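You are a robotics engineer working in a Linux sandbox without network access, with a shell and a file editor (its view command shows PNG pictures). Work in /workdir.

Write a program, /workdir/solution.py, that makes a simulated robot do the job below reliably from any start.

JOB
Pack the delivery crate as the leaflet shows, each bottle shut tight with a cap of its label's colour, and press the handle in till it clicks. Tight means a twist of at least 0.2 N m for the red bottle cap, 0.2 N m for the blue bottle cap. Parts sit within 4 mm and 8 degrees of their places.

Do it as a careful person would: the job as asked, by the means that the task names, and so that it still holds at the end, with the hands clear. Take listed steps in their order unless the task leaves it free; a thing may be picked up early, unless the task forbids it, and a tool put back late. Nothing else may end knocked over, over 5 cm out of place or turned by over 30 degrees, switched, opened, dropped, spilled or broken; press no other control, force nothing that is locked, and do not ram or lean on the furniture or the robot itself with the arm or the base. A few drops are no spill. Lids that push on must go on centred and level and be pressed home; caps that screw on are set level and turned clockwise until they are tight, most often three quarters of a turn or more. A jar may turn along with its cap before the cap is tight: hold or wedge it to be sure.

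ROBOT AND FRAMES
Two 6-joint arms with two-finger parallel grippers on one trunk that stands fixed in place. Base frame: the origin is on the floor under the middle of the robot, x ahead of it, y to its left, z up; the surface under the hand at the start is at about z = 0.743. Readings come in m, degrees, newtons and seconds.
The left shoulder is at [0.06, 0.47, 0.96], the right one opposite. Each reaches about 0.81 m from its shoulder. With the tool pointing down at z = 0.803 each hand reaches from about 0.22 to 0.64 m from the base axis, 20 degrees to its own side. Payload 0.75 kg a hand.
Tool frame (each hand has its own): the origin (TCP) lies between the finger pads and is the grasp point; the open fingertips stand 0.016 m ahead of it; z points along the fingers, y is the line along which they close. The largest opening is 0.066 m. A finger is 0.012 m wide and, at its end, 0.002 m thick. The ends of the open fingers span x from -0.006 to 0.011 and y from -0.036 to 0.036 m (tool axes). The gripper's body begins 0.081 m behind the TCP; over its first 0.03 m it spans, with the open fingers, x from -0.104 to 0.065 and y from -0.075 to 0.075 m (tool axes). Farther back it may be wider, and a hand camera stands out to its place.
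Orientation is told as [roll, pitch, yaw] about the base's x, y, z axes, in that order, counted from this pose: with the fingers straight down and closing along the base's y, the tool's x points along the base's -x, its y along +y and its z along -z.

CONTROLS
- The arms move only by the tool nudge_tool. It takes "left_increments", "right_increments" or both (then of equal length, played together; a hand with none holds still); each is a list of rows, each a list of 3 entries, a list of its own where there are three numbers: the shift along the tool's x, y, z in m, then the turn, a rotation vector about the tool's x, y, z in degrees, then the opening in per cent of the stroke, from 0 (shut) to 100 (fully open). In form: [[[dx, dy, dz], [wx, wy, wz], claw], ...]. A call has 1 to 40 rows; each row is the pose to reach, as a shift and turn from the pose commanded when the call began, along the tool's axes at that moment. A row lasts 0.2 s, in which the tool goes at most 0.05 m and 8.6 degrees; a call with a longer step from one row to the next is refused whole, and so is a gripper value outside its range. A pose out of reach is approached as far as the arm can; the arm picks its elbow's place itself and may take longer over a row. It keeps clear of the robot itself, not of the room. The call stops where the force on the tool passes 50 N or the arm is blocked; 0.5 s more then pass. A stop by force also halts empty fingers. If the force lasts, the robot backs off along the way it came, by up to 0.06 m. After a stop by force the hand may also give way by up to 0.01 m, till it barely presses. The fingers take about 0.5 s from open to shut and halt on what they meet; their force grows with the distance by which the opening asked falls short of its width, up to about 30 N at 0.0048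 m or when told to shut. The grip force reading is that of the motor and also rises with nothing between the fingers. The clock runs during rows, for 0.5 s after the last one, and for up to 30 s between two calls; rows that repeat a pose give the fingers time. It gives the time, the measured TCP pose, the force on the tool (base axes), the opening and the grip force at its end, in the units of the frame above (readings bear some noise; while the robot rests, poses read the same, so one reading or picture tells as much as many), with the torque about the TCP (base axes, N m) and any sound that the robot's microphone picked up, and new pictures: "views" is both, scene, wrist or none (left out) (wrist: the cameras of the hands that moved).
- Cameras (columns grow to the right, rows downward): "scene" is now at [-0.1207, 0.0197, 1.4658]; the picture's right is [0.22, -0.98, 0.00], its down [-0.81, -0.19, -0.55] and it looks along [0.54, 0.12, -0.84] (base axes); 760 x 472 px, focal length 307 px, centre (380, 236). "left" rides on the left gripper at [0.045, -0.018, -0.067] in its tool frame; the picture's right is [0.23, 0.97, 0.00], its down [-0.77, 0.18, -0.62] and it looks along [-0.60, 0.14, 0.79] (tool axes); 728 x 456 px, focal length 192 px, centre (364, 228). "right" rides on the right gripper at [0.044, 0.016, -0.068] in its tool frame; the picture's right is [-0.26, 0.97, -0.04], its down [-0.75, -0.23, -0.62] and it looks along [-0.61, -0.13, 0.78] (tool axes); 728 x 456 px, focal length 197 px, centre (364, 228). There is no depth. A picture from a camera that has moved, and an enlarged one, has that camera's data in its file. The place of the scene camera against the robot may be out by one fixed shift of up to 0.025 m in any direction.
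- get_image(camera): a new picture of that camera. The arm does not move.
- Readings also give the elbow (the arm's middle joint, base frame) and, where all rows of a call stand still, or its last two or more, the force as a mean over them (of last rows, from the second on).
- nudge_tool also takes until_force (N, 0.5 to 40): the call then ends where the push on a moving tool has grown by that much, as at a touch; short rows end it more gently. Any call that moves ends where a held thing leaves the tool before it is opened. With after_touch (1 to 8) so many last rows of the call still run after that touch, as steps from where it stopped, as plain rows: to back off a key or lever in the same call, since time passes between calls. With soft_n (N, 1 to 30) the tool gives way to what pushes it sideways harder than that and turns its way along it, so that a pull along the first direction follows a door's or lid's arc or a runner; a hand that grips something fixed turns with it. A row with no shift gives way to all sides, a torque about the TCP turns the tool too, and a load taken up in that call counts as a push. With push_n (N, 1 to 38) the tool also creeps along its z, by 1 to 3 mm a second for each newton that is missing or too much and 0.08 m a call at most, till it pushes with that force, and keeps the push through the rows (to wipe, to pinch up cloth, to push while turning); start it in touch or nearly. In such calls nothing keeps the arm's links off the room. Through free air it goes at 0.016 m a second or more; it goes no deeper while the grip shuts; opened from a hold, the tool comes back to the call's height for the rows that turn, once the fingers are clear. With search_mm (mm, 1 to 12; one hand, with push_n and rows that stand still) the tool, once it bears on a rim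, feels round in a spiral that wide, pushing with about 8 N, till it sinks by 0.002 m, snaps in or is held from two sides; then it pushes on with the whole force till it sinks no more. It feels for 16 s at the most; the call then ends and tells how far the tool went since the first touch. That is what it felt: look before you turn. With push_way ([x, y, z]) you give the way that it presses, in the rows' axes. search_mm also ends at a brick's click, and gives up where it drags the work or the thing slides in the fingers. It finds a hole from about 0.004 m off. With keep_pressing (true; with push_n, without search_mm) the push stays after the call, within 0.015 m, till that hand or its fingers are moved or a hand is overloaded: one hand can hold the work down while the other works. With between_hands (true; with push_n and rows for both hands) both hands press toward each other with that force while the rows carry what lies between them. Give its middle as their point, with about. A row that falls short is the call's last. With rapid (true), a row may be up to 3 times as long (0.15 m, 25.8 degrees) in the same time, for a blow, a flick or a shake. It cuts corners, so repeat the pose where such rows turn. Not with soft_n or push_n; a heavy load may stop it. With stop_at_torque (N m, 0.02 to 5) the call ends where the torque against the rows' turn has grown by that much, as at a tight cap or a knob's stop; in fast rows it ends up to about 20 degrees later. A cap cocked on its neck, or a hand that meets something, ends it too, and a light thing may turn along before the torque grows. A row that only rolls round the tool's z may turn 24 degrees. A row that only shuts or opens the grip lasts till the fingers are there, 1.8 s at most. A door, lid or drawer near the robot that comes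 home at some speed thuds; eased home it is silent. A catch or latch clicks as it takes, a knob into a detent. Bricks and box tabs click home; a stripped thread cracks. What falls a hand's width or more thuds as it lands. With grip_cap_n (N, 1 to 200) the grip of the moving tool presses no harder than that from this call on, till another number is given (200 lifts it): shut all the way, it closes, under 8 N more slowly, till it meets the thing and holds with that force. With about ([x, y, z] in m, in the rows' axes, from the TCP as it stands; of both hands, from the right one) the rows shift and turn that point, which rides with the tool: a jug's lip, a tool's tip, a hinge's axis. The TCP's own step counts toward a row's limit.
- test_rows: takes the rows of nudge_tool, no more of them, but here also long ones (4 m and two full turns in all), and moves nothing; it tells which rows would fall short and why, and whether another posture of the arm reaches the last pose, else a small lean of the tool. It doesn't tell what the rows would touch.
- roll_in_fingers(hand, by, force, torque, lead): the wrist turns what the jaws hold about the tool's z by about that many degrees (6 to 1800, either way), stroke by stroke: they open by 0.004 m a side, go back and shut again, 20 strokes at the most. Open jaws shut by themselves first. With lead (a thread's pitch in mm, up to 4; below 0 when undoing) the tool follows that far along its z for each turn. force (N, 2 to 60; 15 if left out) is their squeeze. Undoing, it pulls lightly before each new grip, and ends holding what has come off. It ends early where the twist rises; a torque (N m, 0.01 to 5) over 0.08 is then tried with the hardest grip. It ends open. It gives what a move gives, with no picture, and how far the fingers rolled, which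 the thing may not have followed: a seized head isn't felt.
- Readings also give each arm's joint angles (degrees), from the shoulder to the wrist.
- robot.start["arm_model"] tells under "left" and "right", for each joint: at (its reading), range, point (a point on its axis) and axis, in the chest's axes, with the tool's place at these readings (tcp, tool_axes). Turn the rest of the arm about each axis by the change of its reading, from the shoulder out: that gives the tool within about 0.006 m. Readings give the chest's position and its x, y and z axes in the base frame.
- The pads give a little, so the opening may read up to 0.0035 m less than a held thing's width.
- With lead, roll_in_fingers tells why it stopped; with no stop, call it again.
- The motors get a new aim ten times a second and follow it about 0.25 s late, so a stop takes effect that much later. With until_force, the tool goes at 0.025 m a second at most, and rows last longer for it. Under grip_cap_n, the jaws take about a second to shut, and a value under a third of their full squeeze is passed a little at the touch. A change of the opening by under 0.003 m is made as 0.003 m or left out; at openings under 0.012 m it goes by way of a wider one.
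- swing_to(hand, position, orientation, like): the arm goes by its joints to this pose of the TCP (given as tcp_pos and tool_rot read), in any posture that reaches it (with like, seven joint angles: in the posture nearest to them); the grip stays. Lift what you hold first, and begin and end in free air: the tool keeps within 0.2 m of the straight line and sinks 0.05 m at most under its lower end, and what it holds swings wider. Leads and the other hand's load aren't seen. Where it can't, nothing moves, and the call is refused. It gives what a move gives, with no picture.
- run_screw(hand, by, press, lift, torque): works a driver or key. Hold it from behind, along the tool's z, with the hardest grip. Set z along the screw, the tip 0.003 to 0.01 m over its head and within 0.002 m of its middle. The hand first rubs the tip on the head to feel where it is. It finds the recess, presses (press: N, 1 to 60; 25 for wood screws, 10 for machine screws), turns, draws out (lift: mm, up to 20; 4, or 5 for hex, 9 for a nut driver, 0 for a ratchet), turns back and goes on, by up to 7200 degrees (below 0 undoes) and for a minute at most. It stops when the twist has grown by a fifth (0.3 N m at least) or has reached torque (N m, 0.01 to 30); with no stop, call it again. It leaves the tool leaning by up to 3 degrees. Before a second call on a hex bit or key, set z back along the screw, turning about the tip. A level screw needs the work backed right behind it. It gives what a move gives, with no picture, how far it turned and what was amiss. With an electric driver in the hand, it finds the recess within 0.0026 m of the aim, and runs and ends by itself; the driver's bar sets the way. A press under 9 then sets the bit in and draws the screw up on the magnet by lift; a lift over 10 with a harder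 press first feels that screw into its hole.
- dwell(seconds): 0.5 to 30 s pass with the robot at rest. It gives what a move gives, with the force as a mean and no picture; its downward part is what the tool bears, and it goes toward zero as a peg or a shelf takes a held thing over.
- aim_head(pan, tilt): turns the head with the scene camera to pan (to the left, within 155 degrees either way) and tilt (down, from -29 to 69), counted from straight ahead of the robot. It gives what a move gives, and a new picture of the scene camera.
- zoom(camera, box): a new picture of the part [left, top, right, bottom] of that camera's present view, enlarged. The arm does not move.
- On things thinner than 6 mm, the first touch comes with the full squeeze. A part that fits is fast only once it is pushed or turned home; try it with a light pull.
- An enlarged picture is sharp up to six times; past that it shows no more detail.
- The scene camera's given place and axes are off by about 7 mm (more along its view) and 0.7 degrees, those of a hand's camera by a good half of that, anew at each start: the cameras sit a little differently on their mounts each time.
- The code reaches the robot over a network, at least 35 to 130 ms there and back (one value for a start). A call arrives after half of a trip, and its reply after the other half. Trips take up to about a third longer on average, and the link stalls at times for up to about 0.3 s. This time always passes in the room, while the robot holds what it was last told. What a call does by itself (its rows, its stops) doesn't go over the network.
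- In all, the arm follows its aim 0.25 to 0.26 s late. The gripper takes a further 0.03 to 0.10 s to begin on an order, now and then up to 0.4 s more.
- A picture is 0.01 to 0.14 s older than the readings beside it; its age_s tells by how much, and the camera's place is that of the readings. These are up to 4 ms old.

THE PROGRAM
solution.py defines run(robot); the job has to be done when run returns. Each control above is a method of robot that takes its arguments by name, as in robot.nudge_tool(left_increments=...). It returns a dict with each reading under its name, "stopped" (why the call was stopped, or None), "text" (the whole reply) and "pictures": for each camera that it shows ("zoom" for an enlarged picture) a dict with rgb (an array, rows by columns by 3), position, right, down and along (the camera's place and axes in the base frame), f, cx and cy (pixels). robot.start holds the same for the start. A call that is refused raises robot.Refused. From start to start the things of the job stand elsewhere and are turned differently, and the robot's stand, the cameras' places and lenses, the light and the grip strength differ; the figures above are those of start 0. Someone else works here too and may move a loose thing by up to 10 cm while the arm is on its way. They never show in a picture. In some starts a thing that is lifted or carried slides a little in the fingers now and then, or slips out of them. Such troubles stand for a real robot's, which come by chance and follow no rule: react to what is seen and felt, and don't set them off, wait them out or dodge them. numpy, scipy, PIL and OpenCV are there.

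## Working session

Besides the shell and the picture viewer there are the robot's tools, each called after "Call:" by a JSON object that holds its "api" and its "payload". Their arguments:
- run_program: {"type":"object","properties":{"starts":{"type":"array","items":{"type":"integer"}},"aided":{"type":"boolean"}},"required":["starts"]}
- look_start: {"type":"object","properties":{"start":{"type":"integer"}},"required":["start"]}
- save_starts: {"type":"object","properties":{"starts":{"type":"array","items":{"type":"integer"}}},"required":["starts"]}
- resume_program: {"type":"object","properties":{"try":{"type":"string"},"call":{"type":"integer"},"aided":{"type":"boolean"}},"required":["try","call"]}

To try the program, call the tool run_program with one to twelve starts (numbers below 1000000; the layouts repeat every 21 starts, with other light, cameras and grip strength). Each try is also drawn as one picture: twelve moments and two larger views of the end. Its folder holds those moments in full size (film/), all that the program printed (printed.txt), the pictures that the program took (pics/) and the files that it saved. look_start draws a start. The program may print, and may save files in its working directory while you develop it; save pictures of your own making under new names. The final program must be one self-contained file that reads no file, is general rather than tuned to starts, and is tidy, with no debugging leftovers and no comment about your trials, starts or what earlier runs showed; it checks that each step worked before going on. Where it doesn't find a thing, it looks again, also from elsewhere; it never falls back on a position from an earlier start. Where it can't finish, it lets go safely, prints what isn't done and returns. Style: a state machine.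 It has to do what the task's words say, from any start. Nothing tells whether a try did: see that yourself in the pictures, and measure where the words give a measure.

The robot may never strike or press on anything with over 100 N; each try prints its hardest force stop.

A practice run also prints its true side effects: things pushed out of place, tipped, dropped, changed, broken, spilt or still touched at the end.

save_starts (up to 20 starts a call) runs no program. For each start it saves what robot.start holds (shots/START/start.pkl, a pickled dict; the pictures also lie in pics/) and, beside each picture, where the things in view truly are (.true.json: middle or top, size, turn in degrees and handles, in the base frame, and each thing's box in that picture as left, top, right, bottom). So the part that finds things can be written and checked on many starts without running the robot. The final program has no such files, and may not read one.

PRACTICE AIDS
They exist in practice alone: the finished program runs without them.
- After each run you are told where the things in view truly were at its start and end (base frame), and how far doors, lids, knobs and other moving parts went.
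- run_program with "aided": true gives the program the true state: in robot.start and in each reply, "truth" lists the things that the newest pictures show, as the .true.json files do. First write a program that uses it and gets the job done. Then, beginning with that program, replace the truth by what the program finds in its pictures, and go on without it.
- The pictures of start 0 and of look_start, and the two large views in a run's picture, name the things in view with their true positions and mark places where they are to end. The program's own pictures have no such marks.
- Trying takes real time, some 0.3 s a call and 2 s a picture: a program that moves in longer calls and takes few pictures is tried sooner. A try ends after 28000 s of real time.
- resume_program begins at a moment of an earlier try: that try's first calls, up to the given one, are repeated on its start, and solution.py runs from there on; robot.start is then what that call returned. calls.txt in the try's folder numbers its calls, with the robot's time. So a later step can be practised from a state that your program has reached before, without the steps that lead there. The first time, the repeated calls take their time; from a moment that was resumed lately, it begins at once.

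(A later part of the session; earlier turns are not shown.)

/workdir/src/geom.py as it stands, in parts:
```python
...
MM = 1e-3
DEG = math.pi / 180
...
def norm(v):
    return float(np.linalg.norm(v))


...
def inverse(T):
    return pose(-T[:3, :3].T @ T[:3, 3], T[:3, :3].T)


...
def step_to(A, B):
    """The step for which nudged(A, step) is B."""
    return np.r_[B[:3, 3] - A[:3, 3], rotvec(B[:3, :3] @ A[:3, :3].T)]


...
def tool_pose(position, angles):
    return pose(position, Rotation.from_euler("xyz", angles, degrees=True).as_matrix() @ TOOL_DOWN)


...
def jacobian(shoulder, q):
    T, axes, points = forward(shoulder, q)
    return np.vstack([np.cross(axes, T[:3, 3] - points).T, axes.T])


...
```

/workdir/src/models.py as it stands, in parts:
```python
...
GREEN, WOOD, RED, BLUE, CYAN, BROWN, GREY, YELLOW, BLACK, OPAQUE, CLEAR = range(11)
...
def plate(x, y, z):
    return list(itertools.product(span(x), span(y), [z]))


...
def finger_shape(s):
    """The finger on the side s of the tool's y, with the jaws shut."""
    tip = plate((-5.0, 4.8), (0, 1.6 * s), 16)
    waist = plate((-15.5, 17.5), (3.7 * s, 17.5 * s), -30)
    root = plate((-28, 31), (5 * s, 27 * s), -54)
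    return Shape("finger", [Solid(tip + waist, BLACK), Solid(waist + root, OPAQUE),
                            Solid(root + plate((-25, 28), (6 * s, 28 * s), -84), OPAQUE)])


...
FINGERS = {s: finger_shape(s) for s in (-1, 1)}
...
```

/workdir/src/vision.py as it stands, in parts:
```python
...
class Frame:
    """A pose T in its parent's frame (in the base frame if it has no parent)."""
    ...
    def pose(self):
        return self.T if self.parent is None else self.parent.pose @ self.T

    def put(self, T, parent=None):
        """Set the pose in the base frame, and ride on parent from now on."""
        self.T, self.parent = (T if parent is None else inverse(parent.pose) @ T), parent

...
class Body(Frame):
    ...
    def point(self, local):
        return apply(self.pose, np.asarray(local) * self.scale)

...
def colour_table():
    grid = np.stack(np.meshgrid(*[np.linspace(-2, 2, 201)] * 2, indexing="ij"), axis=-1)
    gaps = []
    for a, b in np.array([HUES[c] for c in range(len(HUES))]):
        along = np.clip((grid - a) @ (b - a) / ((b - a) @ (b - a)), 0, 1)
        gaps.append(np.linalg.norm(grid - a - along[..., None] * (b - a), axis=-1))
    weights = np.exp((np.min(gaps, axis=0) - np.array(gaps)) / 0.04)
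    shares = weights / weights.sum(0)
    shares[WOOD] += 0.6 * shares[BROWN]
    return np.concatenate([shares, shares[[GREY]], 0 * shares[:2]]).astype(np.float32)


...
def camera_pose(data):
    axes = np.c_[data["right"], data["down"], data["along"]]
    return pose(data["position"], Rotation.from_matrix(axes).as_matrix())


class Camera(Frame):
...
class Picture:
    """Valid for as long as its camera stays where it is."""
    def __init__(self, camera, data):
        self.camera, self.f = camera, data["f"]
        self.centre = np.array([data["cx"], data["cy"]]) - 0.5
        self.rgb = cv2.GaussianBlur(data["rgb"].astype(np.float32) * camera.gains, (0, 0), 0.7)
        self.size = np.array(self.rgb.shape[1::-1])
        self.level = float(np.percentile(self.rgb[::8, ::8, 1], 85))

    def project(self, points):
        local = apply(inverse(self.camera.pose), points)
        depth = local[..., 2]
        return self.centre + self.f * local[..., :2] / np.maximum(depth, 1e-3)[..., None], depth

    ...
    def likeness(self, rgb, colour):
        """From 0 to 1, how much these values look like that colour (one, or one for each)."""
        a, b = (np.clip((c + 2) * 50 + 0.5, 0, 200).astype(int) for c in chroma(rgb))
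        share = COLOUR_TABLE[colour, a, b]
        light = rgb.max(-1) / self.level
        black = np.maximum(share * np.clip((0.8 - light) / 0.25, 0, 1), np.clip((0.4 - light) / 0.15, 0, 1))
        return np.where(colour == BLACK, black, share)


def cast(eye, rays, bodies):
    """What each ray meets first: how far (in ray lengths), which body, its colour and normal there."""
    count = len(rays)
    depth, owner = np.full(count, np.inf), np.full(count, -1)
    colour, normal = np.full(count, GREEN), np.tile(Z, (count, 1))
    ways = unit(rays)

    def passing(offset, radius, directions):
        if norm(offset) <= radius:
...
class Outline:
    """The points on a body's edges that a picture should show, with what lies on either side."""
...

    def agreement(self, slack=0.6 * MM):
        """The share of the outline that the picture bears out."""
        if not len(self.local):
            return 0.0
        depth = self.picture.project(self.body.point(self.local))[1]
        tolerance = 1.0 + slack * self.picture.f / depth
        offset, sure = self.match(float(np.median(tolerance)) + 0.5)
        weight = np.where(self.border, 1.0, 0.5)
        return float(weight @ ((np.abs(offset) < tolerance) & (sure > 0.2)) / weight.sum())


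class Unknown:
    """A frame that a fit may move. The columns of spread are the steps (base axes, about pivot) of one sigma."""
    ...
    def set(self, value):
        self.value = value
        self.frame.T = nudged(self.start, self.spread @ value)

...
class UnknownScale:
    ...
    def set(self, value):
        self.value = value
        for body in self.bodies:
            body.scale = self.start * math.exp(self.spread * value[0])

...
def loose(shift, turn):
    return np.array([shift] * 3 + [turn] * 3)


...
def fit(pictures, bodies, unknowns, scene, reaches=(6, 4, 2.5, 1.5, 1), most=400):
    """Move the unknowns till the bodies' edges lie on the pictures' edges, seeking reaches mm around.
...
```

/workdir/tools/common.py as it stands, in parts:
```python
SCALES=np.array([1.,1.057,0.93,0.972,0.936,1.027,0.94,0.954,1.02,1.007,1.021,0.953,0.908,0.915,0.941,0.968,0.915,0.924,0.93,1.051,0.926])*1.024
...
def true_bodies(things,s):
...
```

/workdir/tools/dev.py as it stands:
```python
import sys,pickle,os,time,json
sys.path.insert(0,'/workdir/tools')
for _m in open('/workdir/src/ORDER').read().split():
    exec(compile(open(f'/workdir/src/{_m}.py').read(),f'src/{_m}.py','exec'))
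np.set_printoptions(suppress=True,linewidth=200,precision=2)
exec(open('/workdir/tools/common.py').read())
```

```bash
cd /workdir; python3 - <<'E'
s=open('src/models.py').read()
s=s.replace("plate((-5.0, 4.8), (0, 1.6 * s), 16)","plate((0.8, 10.6), (0.1 * s, 1.7 * s), 15.6)").replace("plate((-15.5, 17.5), (3.7 * s, 17.5 * s), -30)","plate((-15.1, 19.5), (4.5 * s, 21.6 * s), -29)")
s=s.replace("plate((-28, 31), (5 * s, 27 * s), -54)","plate((-25, 37), (5 * s, 30 * s), -52)").replace("plate((-25, 28), (6 * s, 28 * s), -84)","plate((-28, 31), (6 * s, 30 * s), -84)")
open('src/models.py','w').write(s)
s=open('src/vision.py').read()
s=s.replace("""        self.level = float(np.percentile(self.rgb[::8, ::8, 1], 85))
""","""        self.level = float(np.percentile(self.rgb[::8, ::8, 1], 85))
        self.maps = {}
""")
s=s.replace("""        return np.where(colour == BLACK, black, share)
""","""        return np.where(colour == BLACK, black, share)

    def map(self, colour):
        if colour not in self.maps:
            self.maps[colour] = cv2.blur(self.likeness(self.rgb, colour).astype(np.float32), (3, 3))
        return self.maps[colour]

    def shows(self, pixels, colour):
        column, row = (np.clip(pixels[..., k] + 0.5, 0, self.size[k] - 1).astype(int) for k in (0, 1))
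        return self.map(colour)[row, column]
""")
s=s.replace("shares[[GREY]], 0 * shares[:2]","1 - shares[[GREEN]], 0 * shares[:2]")
s=s.replace("""    def agreement(self""","""    def contrast(self, points, gap):
        \"\"\"For sets of trial places of the points: how many have the body's colour on their inner side only.\"\"\"
        total = np.zeros(points.shape[:-2])
        for colour in set(self.colour[self.border]):
            rows = self.border & (self.colour == colour)
            pixels = self.picture.project(points[..., rows, :])[0]
            inside, outside = (self.picture.shows(pixels + k * gap * self.outward[rows], colour) for k in (-1, 1))
            total += (inside * (1 - outside)).sum(-1)
        return total

    def agreement(self""")
s+='''

def swivel(frame, picture, bodies, scene, widest=8 * DEG):
    """Turn a frame about its camera to where the bodies cover their colours best."""
    eye = picture.camera.pose[:3, 3]
    turns = np.array(list(itertools.product(np.linspace(-widest, widest, 17), repeat=3)))
    turns = Rotation.from_rotvec(turns[np.linalg.norm(turns, axis=1) < 1.15 * widest]).as_matrix()
    score = np.zeros(len(turns))
    for body in bodies:
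        outline = Outline(body, picture, scene, 80)
        if len(outline.local):
            trials = (body.point(outline.local) - eye) @ turns.transpose(0, 2, 1) + eye
            score += outline.contrast(trials, 2.5) * math.sqrt(outline.length) / len(outline.local)
    if score.any():
        best = turns[score.argmax()]
        frame.put(pose(eye - best @ eye, best) @ frame.pose, frame.parent)
'''
open('src/vision.py','w').write(s)
E
cat > tools/t3.py <<'E'
from dev import *
SH={'left':np.array([.06,.47,.96]),'right':np.array([.06,-.47,.96])}
OUT=[]
for s in range(11):
    L=pickle.load(open(f'runs/007_start{s}/log.pkl','rb')); st=L[0][2]; B=true_bodies(st['truth'],SCALES[s])
    d=L[3][2]['pictures']['scene']; cam=Camera('scene',d,camera_pose(d)); T0=cam.T
    tiles=[Picture(cam,L[i][2]['pictures']['zoom']) for i in range(4,8)]
    swivel(cam,Picture(cam,d),B,B,3*DEG)
    fit(tiles,B,[Unknown(cam,loose(.02,1*DEG))],B,(10,6,4,2,1))
    print(s,'scene',step_to(T0,cam.T)/loose(MM,DEG))
    for h in ('left','right'):
        d=st['pictures'][h]; hand=Frame(tool_pose(st[h+'_tcp_pos'],st[h+'_tool_rot']))
        M=inverse(hand.T)@camera_pose(d); c=Camera(h,d,M,hand)
        for i,(n,k,r) in enumerate(L):
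            if h not in r.get('pictures',{}): continue
            R=camera_pose(r['pictures'][h])@inverse(M); hand.T=R
            F=[Body(FINGERS[k],pose([0,k*r[h+'_grip_width']/2,0]),hand) for k in(-1,1)]
            pic=Picture(c,r['pictures'][h])
            if i==0: fit([pic],F,[Unknown(c,loose(4*MM,.3*DEG))],F,(20,20,12,8,4,2,1))
            swivel(hand,pic,B,B+F)
            fit([pic],B,[Unknown(hand,loose(15*MM,3*DEG),c.pose[:3,3])],B+F,(12,8,6,4,2,1,1))
            O=[Outline(b,pic,B+F) for b in B]; ag=sum(o.agreement()*o.length for o in O)/sum(o.length for o in O)
            q=np.array(r[h+'_joint angles'])[[0,1,3,4,5,6]]*([-1,1,1,-1,1,-1] if h=='left' else 1)*DEG
            e=step_to(R,hand.T); dq=np.linalg.solve(jacobian(SH[h],q),e)
            OUT.append(dict(s=s,h=h,i=i,q=q,R=R,T=hand.T,ag=ag,mount=c.T,scene=cam.T))
            if s<1: print(' ',h,i,'%.2f'%ag,(q/DEG).round(0),(e/loose(MM,DEG)).round(1),(dq/DEG).round(1))
pickle.dump(OUT,open('tmp/views.pkl','wb')); print(np.sort([o['ag'] for o in OUT])[[0,1,2,3,5,10,20,50,150,250]])
E
time python3 tools/t3.py
```

```text
0 scene [ 7.35 -9.38  7.07  0.22 -0.17 -0.08]
  left 0 0.21 [-32.  -7.  92.  -0.  96. -32.] [  4.6 -18.3   2.9   1.3   0.4   2. ] [-2.8  3.3 -4.1  0.8  1.8 -4.8]
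  left 9 0.72 [-38.   7. 101.  -0.  74.  -5.] [ 8.   3.9  1.1  1.4  0.1 -0.2] [ 0.7  1.2 -1.8  1.1  1.5  0.5]
  left 11 0.26 [ -9.  41.  51. -27. 103. 115.] [-7.6  6.9  0.2 -1.2 -1.   0.7] [ 1.  -3.9  7.1 -0.4 -3.8  2.3]
  left 13 0.54 [-35.  32.  65.  -0.  86. -14.] [ 6.2  4.5  2.1  0.8 -0.2  0.6] [ 0.5  0.7 -1.7  0.8  1.2 -0.2]
  left 15 0.57 [-60.  47.  43.  29.  85. -77.] [ 3.1 -2.   0.3  1.5 -1.9  0.8] [-0.6  2.  -3.1  2.4  1.9 -0.5]
  left 17 0.66 [-22.   0. 105.   0.  77.  63.] [ 7.9  2.6 -1.   1.9  0.9  0.2] [ 0.1  2.2 -2.4  1.5  1.8 -0.5]
  left 19 0.70 [-32.  11.  90.  -0.  81.  -1.] [ 4.2 -0.7  0.5  2.7 -0.9  0.4] [-1.1  1.2 -1.7  2.8  1.2 -2.1]
  left 21 0.16 [-64.  27.  69.  29.  79. -80.] [10.2 25.3 -0.9 -3.6  4.6 -3.1] [ 4.6 -6.2  8.6 -6.  -7.2  5.6]
  left 23 0.70 [-30.   4. 104.  -0.  72. -24.] [ 7.7  3.5 -0.5  1.9  0.2 -0.2] [ 0.2  1.6 -1.9  1.6  1.4 -0.1]
  left 25 0.26 [-41. -14. 118.   0.  77. -45.] [-3.8  7.8 -4.3 -4.5 -1.1  3.5] [ 2.7 -3.8  4.5 -2.8 -4.5 -0.1]
  left 27 0.65 [-47.  37.  52.  -0.  92.  10.] [ 4.3 -0.4 -2.9  1.8 -1.1  1. ] [-0.4  1.5 -2.   2.   1.1 -1.4]
  left 29 0.75 [-19.  27.  65.  -0.  90.  73.] [-0.5 -2.3 -0.3  2.7 -0.7  0.8] [-1.4  0.3 -0.4  2.7  0.4 -2.3]
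  left 31 0.69 [-23.  38.  49. -15.  91.  80.] [-0.3 -3.2 -1.3  2.9 -0.3  0.7] [-1.4  1.  -2.1  2.8  1.4 -2.4]
  right 0 0.80 [ 64.  45.  23.   0. 114.  64.] [ 2.4  1.9  0.7  0.2 -0.5  0.9] [ 0.   1.4 -2.8 -0.4  1.  -1.1]
  right 34 0.55 [ 38.  34.  56.   0.  91. -75.] [ 0.9  4.2 -0.  -0.5 -0.8  1.4] [ 0.7  0.6 -1.  -0.9  0.1 -0.7]
  right 36 0.63 [ 54.  18.  84.  -0.  79. -24.] [ 0.6  4.2  1.6 -0.2 -0.8  1.4] [ 0.6  0.4 -1.  -0.9  0.3 -0.6]
  right 38 0.68 [ 28.   7. 102.  24.  52. -52.] [-1.6  3.4  2.1 -1.  -1.8  1.1] [ 1.1 -0.5  0.1 -1.8 -0.9  0.3]
  right 40 0.77 [ 62.  47.  32.   0. 103.  54.] [ 1.6  2.5  0.3  0.2 -0.7  1.1] [ 0.2  0.6 -1.2 -0.6  0.1 -1. ]
  right 42 0.63 [ 26.  39.  45.   0.  98. -41.] [-16.    8.3  -2.7  -1.4  -3.5   0.3] [ 2.6 -6.5 12.2 -2.7 -8.1  2. ]
  right 44 0.59 [ 40.  23.  79.  -0.  79. -36.] [ 2.2  3.5 -0.6 -0.3 -0.7  1.6] [ 0.5  0.5 -0.7 -0.8 -0.2 -0.9]
  right 46 0.69 [ 60.  -3. 116. -17.  42.  33.] [ 2.3  3.4  2.2 -0.2 -0.7  1.6] [-0.1  0.3 -0.7  0.1 -0.3 -1.9]
  right 48 0.65 [ 60.  28.  68. -25.  68.  58.] [ 4.8  3.1  1.1 -0.5 -0.2  1.6] [-0.3  0.9 -1.6  0.2  0.2 -2.3]
  right 50 0.63 [ 42.  14.  93.  -0.  75. -53.] [ 0.1  3.   1.  -0.4 -1.   1.5] [ 0.8  0.  -0.2 -1.  -0.3 -0.4]
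  right 52 0.59 [ 47.  -6. 113.  -0.  74. -31.] [ 1.7  2.4  1.2 -0.3 -0.8  1.6] [ 0.6  0.3 -0.5 -0.8 -0.1 -0.8]
  right 54 0.64 [ 43.  26.  70.   4.  72. -15.] [ 2.2  2.1  0.5  0.  -1.   1.5] [ 0.1  0.2 -0.3 -0.4 -0.5 -1.4]
  right 56 0.68 [63. 11. 90. -8. 67. 31.] [ 2.8  2.9  1.6  0.1 -0.6  1.5] [-0.   0.3 -0.7 -0.3 -0.2 -1.5]
1 scene [-10.59   0.48  -5.58  -0.19  -0.38   0.36]
2 scene [ -69.9   -24.64 -130.51    2.81   -9.35    1.93]
3 scene [ 6.36 11.5   6.92 -0.45  0.64  0.66]
4 scene [-6.19  2.13  4.15 -0.24 -0.14  0.03]
5 scene [ -5.97  38.41 -19.3   -2.66  -1.76  -0.45]
6 scene [-5.81 -1.09  6.44  0.04  0.18 -0.15]
7 scene [  5.39 -12.76   4.54   0.26   0.02  -0.05]
8 scene [15.65 15.64  2.55 -0.15  0.23  0.01]
9 scene [-1.45 15.51  3.56 -0.19 -0.32  0.55]
10 scene [ 16.55  60.49 -11.53  -3.64   2.14  -1.3 ]
[0.05 0.06 0.06 0.08 0.08 0.09 0.11 0.16 0.6  0.73]
real	2m12.637s
user	2m11.908s
sys	0m0.912s
```

```bash
cd /workdir && ls && wc -l src/* tools/* exp/*
```

```text
exp
pics
runs
shots
solution.py
src
start0
tmp
tools
    1 src/ORDER
  136 src/geom.py
  137 src/models.py
  373 src/vision.py
   30 tools/common.py
    6 tools/dev.py
    6 tools/dump.py
   10 tools/jerr.py
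   23 tools/layouts.py
   13 tools/mont.py
   18 tools/reach.py
   33 tools/shapefit.py
   14 tools/t1.py
   42 tools/t2.py
   27 tools/t3.py
   46 exp/base.py
   25 exp/e1.py
   38 exp/e2.py
   22 exp/e3.py
 1000 total
```

```bash
cd /workdir && cat src/geom.py src/models.py
```

```text
import itertools
import math
from dataclasses import dataclass, field

import cv2
import numpy as np
from scipy import ndimage
from scipy.spatial import ConvexHull
from scipy.spatial.transform import Rotation

# ---------------------------------------------------------------- geometry

MM = 1e-3
DEG = math.pi / 180
X, Y, Z = np.eye(3)


def unit(v):
    v = np.asarray(v, float)
    return v / np.maximum(np.linalg.norm(v, axis=-1, keepdims=True), 1e-12)


def norm(v):
    return float(np.linalg.norm(v))


def wrap(angle, period=2 * math.pi):
    return (angle + period / 2) % period - period / 2


def rot(vector):
    return cv2.Rodrigues(np.asarray(vector, float))[0]


def rotvec(matrix):
    return Rotation.from_matrix(matrix).as_rotvec()


def pose(position=(0, 0, 0), rotation=None):
    T = np.eye(4)
    T[:3, 3] = position
    if rotation is not None:
        T[:3, :3] = rotation
    return T


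def upright(x, y, z, yaw):
    return pose((x, y, z), rot(Z * yaw))


def yaw_of(T):
    return math.atan2(T[1, 0], T[0, 0])


def lean_of(T):
    return math.acos(min(1.0, max(-1.0, T[2, 2])))


def inverse(T):
    return pose(-T[:3, :3].T @ T[:3, 3], T[:3, :3].T)


def apply(T, points):
    return np.asarray(points, float) @ T[:3, :3].T + T[:3, 3]


def shifted(T, shift):
    return pose(T[:3, 3] + shift, T[:3, :3])


def nudged(T, step):
    """T shifted by step[:3] and turned about its own origin by step[3:], in the outer axes."""
    return pose(T[:3, 3] + step[:3], rot(step[3:]) @ T[:3, :3])


def step_to(A, B):
    """The step for which nudged(A, step) is B."""
    return np.r_[B[:3, 3] - A[:3, 3], rotvec(B[:3, :3] @ A[:3, :3].T)]


# ---------------------------------------------------------------- kinematics

TOOL_DOWN = np.diag([-1.0, 1.0, -1.0])
UPPER_ARM, FOREARM, HAND = 0.30594, 0.300, 0.1997
ELBOW_OFFSET = 11.31 * DEG
JOINT_LOW = np.array([-170, -100, 14, -170, -100, -171]) * DEG
JOINT_HIGH = np.array([170, 68, 174, 170, 123, 171]) * DEG


def tool_pose(position, angles):
    return pose(position, Rotation.from_euler("xyz", angles, degrees=True).as_matrix() @ TOOL_DOWN)


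def tool_angles(T):
    return Rotation.from_matrix(T[:3, :3] @ TOOL_DOWN).as_euler("xyz", degrees=True)


def tool_axes(heading, tilt=0.0):
    """Fingers closing level, pointing down but for a tilt toward the heading."""
    return rot(Z * heading) @ rot(-Y * tilt) @ TOOL_DOWN


def forward(shoulder, q):
    """Tool pose, joint axes and points on them, for joint angles counted as on the right arm."""
    R = rot(Z * q[0])
    side = R[:, 1]
    elbow = shoulder + R @ rot(Y * (q[1] + ELBOW_OFFSET))[:, 2] * UPPER_ARM
    R = R @ rot(Y * (q[1] + q[2]))
    along = R[:, 2]
    wrist = elbow + along * FOREARM
    R = R @ rot(Z * q[3]) @ rot(Y * q[4])
    axes = np.array([Z, side, side, along, R[:, 1], R[:, 2]])
    points = np.array([shoulder, shoulder, elbow, wrist, wrist, wrist])
    return pose(wrist + R[:, 2] * HAND, R @ rot(Z * q[5])), axes, points


def jacobian(shoulder, q):
    T, axes, points = forward(shoulder, q)
    return np.vstack([np.cross(axes, T[:3, 3] - points).T, axes.T])


def joints_for(shoulder, T):
    """Elbow-up joint angles for a tool pose, or None where it is out of reach."""
    w = T[:3, 3] - T[:3, 2] * HAND - shoulder
    bend = (w @ w - UPPER_ARM ** 2 - FOREARM ** 2) / (2 * UPPER_ARM * FOREARM)
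    if abs(bend) > 1:
        return None
    bend = math.acos(bend)
    q0 = math.atan2(w[1], w[0])
    q1 = (math.atan2(math.hypot(w[0], w[1]), w[2]) - ELBOW_OFFSET
          - math.atan2(FOREARM * math.sin(bend), UPPER_ARM + FOREARM * math.cos(bend)))
    q2 = bend + ELBOW_OFFSET
    M = (rot(Z * q0) @ rot(Y * (q1 + q2))).T @ T[:3, :3]
    q = np.array([q0, q1, q2, math.atan2(M[1, 2], M[0, 2]), math.acos(np.clip(M[2, 2], -1, 1)),
                  math.atan2(M[2, 1], -M[2, 0])])
    return q if np.all(q > JOINT_LOW) and np.all(q < JOINT_HIGH) else None


# ---------------------------------------------------------------- shapes

GREEN, WOOD, RED, BLUE, CYAN, BROWN, GREY, YELLOW, BLACK, OPAQUE, CLEAR = range(11)


class Solid:
    """A convex piece of one colour, given by its corners in mm.

    OPAQUE pieces only hide what is behind them, CLEAR ones only take up room."""

    def __init__(self, corners, colour, traced=True):
        self.corners = np.asarray(corners, float) * MM
        self.colour = colour
        self.traced = traced and colour < OPAQUE
        self.middle = (self.corners.min(0) + self.corners.max(0)) / 2
        self.radius = np.linalg.norm(self.corners - self.middle, axis=1).max()
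        hull = ConvexHull(self.corners)
        planes, face = np.unique(np.round(hull.equations, 6) + 0.0, axis=0, return_inverse=True)
        self.normals, self.offsets = planes[:, :3], -planes[:, 3]
        self.edges = []
        for i, (triangle, others) in enumerate(zip(hull.simplices, hull.neighbors)):
            for k, j in enumerate(others):
                sides = self.normals[face[i]], self.normals[face[j]]
                if j > i and sides[0] @ sides[1] < 0.99999:
                    self.edges.append((*self.corners[np.delete(triangle, k)], *sides))

    def edge_points(self, spacing):
        """Rows of point, direction of its edge and the normals of the two faces there."""
        rows = []
        for a, b, n1, n2 in self.edges:
            count = max(1, round(norm(b - a) / spacing))
            rows += [(a + (b - a) * (k + 0.5) / count, unit(b - a), n1, n2) for k in range(count)]
        return np.array(rows)


class Shape:
    """A rigid set of solids with its origin in the middle of its foot."""

    def __init__(self, name, solids, symmetry=1):
        self.name, self.solids, self.symmetry = name, solids, symmetry
        self.corners = np.vstack([s.corners for s in solids])
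        self.low, self.high = self.corners.min(0), self.corners.max(0)
        self.middle, self.radius = (self.low + self.high) / 2, norm(self.high - self.low) / 2
        traced = [(s.edge_points(2 * MM), s.colour) for s in solids if s.traced]
        self.trace = np.vstack([np.zeros((0, 4, 3))] + [rows for rows, _ in traced])
        self.trace_colour = np.array([colour for rows, colour in traced for _ in rows], int)
        skin = np.vstack([self.corners] + [s.edge_points(5 * MM)[:, 0] for s in solids])
        self.skin = skin[np.unique(np.round(skin / (4 * MM)), axis=0, return_index=True)[1]]


def span(extent):
    return (-extent / 2, extent / 2) if np.isscalar(extent) else extent


def box(x, y, z):
    return list(itertools.product(span(x), span(y), span(z)))


def plate(x, y, z):
    return list(itertools.product(span(x), span(y), [z]))


def ring(diameter, z, sides=40):
    return [(diameter / 2 * math.cos(a), diameter / 2 * math.sin(a), z)
            for a in np.arange(sides) * 2 * math.pi / sides]


def rounded_square(side, radius, z):
    core = side / 2 - radius
    return [(i * (core + radius * math.cos(a)), j * (core + radius * math.sin(a)), z)
            for i in (-1, 1) for j in (-1, 1) for a in np.linspace(0, math.pi / 2, 6)]


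def crate_shape():
    solids = [Solid(box(174, 140, (0, 6)), WOOD)]
    for s, colour in ((-1, RED), (1, BLUE)):
        solids += [Solid(box(160, (63 * s, 70 * s), (6, 66)), WOOD),
                   Solid(box((80 * s, 87 * s), 140, (6, 66)), colour),
                   Solid(box((97 * s, 101 * s), 29, (8, 56)), OPAQUE)]
        for t in (-1, 1):
            solids += [Solid(box((77 * s, 80 * s), (3.7 * t, 63 * t), (6, 61)), colour),
                       Solid(box((20.8 * t, 77 * t), (60 * s, 63 * s), (6, 61)), WOOD),
                       Solid(box((87 * s, 97 * s), (11 * t, 14.5 * t), (8, 56)), OPAQUE)]
        solids.append(Solid(box(26.8, (60 * s, 63 * s), (6, 61)), WOOD))
    return Shape("crate", solids)


def bottle_shape(name, label, drink):
    def body(z0, z1, side=54):
        return rounded_square(side, 6, z0) + rounded_square(side, 6, z1)

    return Shape(name, [Solid(body(1, 60, 53), drink), Solid(body(60, 94), label),
                        Solid(body(94, 98) + ring(49, 110) + ring(31, 120), drink, traced=False),
                        Solid(ring(30, 120, 16) + ring(30, 137.7, 16), CLEAR)], symmetry=4)


def cap_shape(name, colour):
    return Shape(name, [Solid(ring(35.5, 0) + ring(35.5, 16.7), colour)], symmetry=0)


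def handle_shape():
    bar = [(x, y, 163 + z) for x in (-88, 88) for y, z, _ in ring(18, 0, 24)]
    legs = [Solid(box((88 * s, 96 * s), 20, (0, 174.5)), WOOD) for s in (-1, 1)]
    return Shape("handle", legs + [Solid(bar, BROWN)], symmetry=2)


def finger_shape(s):
    """The finger on the side s of the tool's y, with the jaws shut."""
    tip = plate((0.8, 10.6), (0.1 * s, 1.7 * s), 15.6)
    waist = plate((-15.1, 19.5), (4.5 * s, 21.6 * s), -29)
    root = plate((-25, 37), (5 * s, 30 * s), -52)
    return Shape("finger", [Solid(tip + waist, BLACK), Solid(waist + root, OPAQUE),
                            Solid(root + plate((-28, 31), (6 * s, 30 * s), -84), OPAQUE)])


CRATE = crate_shape()
LONG_DIVIDER = Shape("long divider", [Solid(box(157.8, 6, (0, 25)), WOOD), Solid(box(26.8, 6, (25, 50)), WOOD)]
                     + [Solid(box((20.8 * s, 78.9 * s), 6, (25, 50)), WOOD) for s in (-1, 1)], symmetry=2)
SHORT_DIVIDER = Shape("short divider", [Solid(box(123.8, 6, (25, 50)), WOOD)]
                      + [Solid(box((3.7 * s, 61.9 * s), 6, (0, 25)), WOOD) for s in (-1, 1)], symmetry=2)
STAND = Shape("stand", [Solid(box(80, 104, (0, 6)), WOOD)]
              + [Solid(box(80, (y + 4 * s, y + 12 * s), (6, 20)), WOOD) for y in (-40, 0, 40) for s in (-1, 1)],
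              symmetry=2)
ICE_PACK = Shape("ice pack", [Solid(box(53.5, 25.5, (0, 89)), CYAN),
                              Solid(ring(12, 89, 12) + ring(12, 96, 12), OPAQUE)], symmetry=2)
BOTTLE = {RED: bottle_shape("red bottle", RED, BLACK), BLUE: bottle_shape("blue bottle", BLUE, WOOD)}
CAP = {RED: cap_shape("red cap", RED), BLUE: cap_shape("blue cap", BLUE)}
HANDLE = handle_shape()
FINGERS = {s: finger_shape(s) for s in (-1, 1)}
PALM = Shape("palm", [Solid(box((-32, 36), 156, (-118, -80)), OPAQUE),
                      Solid(box((-108, -30), 50, (-152, -94)), OPAQUE),
                      Solid(box((-34, 24), 60, (-225, -118)), OPAQUE)])
LENS_HOUSING = Shape("camera", [Solid(box(22, 22, (-24, -1)), OPAQUE)])
LIMB = Shape("limb", [Solid(box(64, 80, (-20, 320)), OPAQUE)])
PLATFORM = Shape("platform", [Solid(box((-300, 170), 1160, (800, 840)), OPAQUE)])
```

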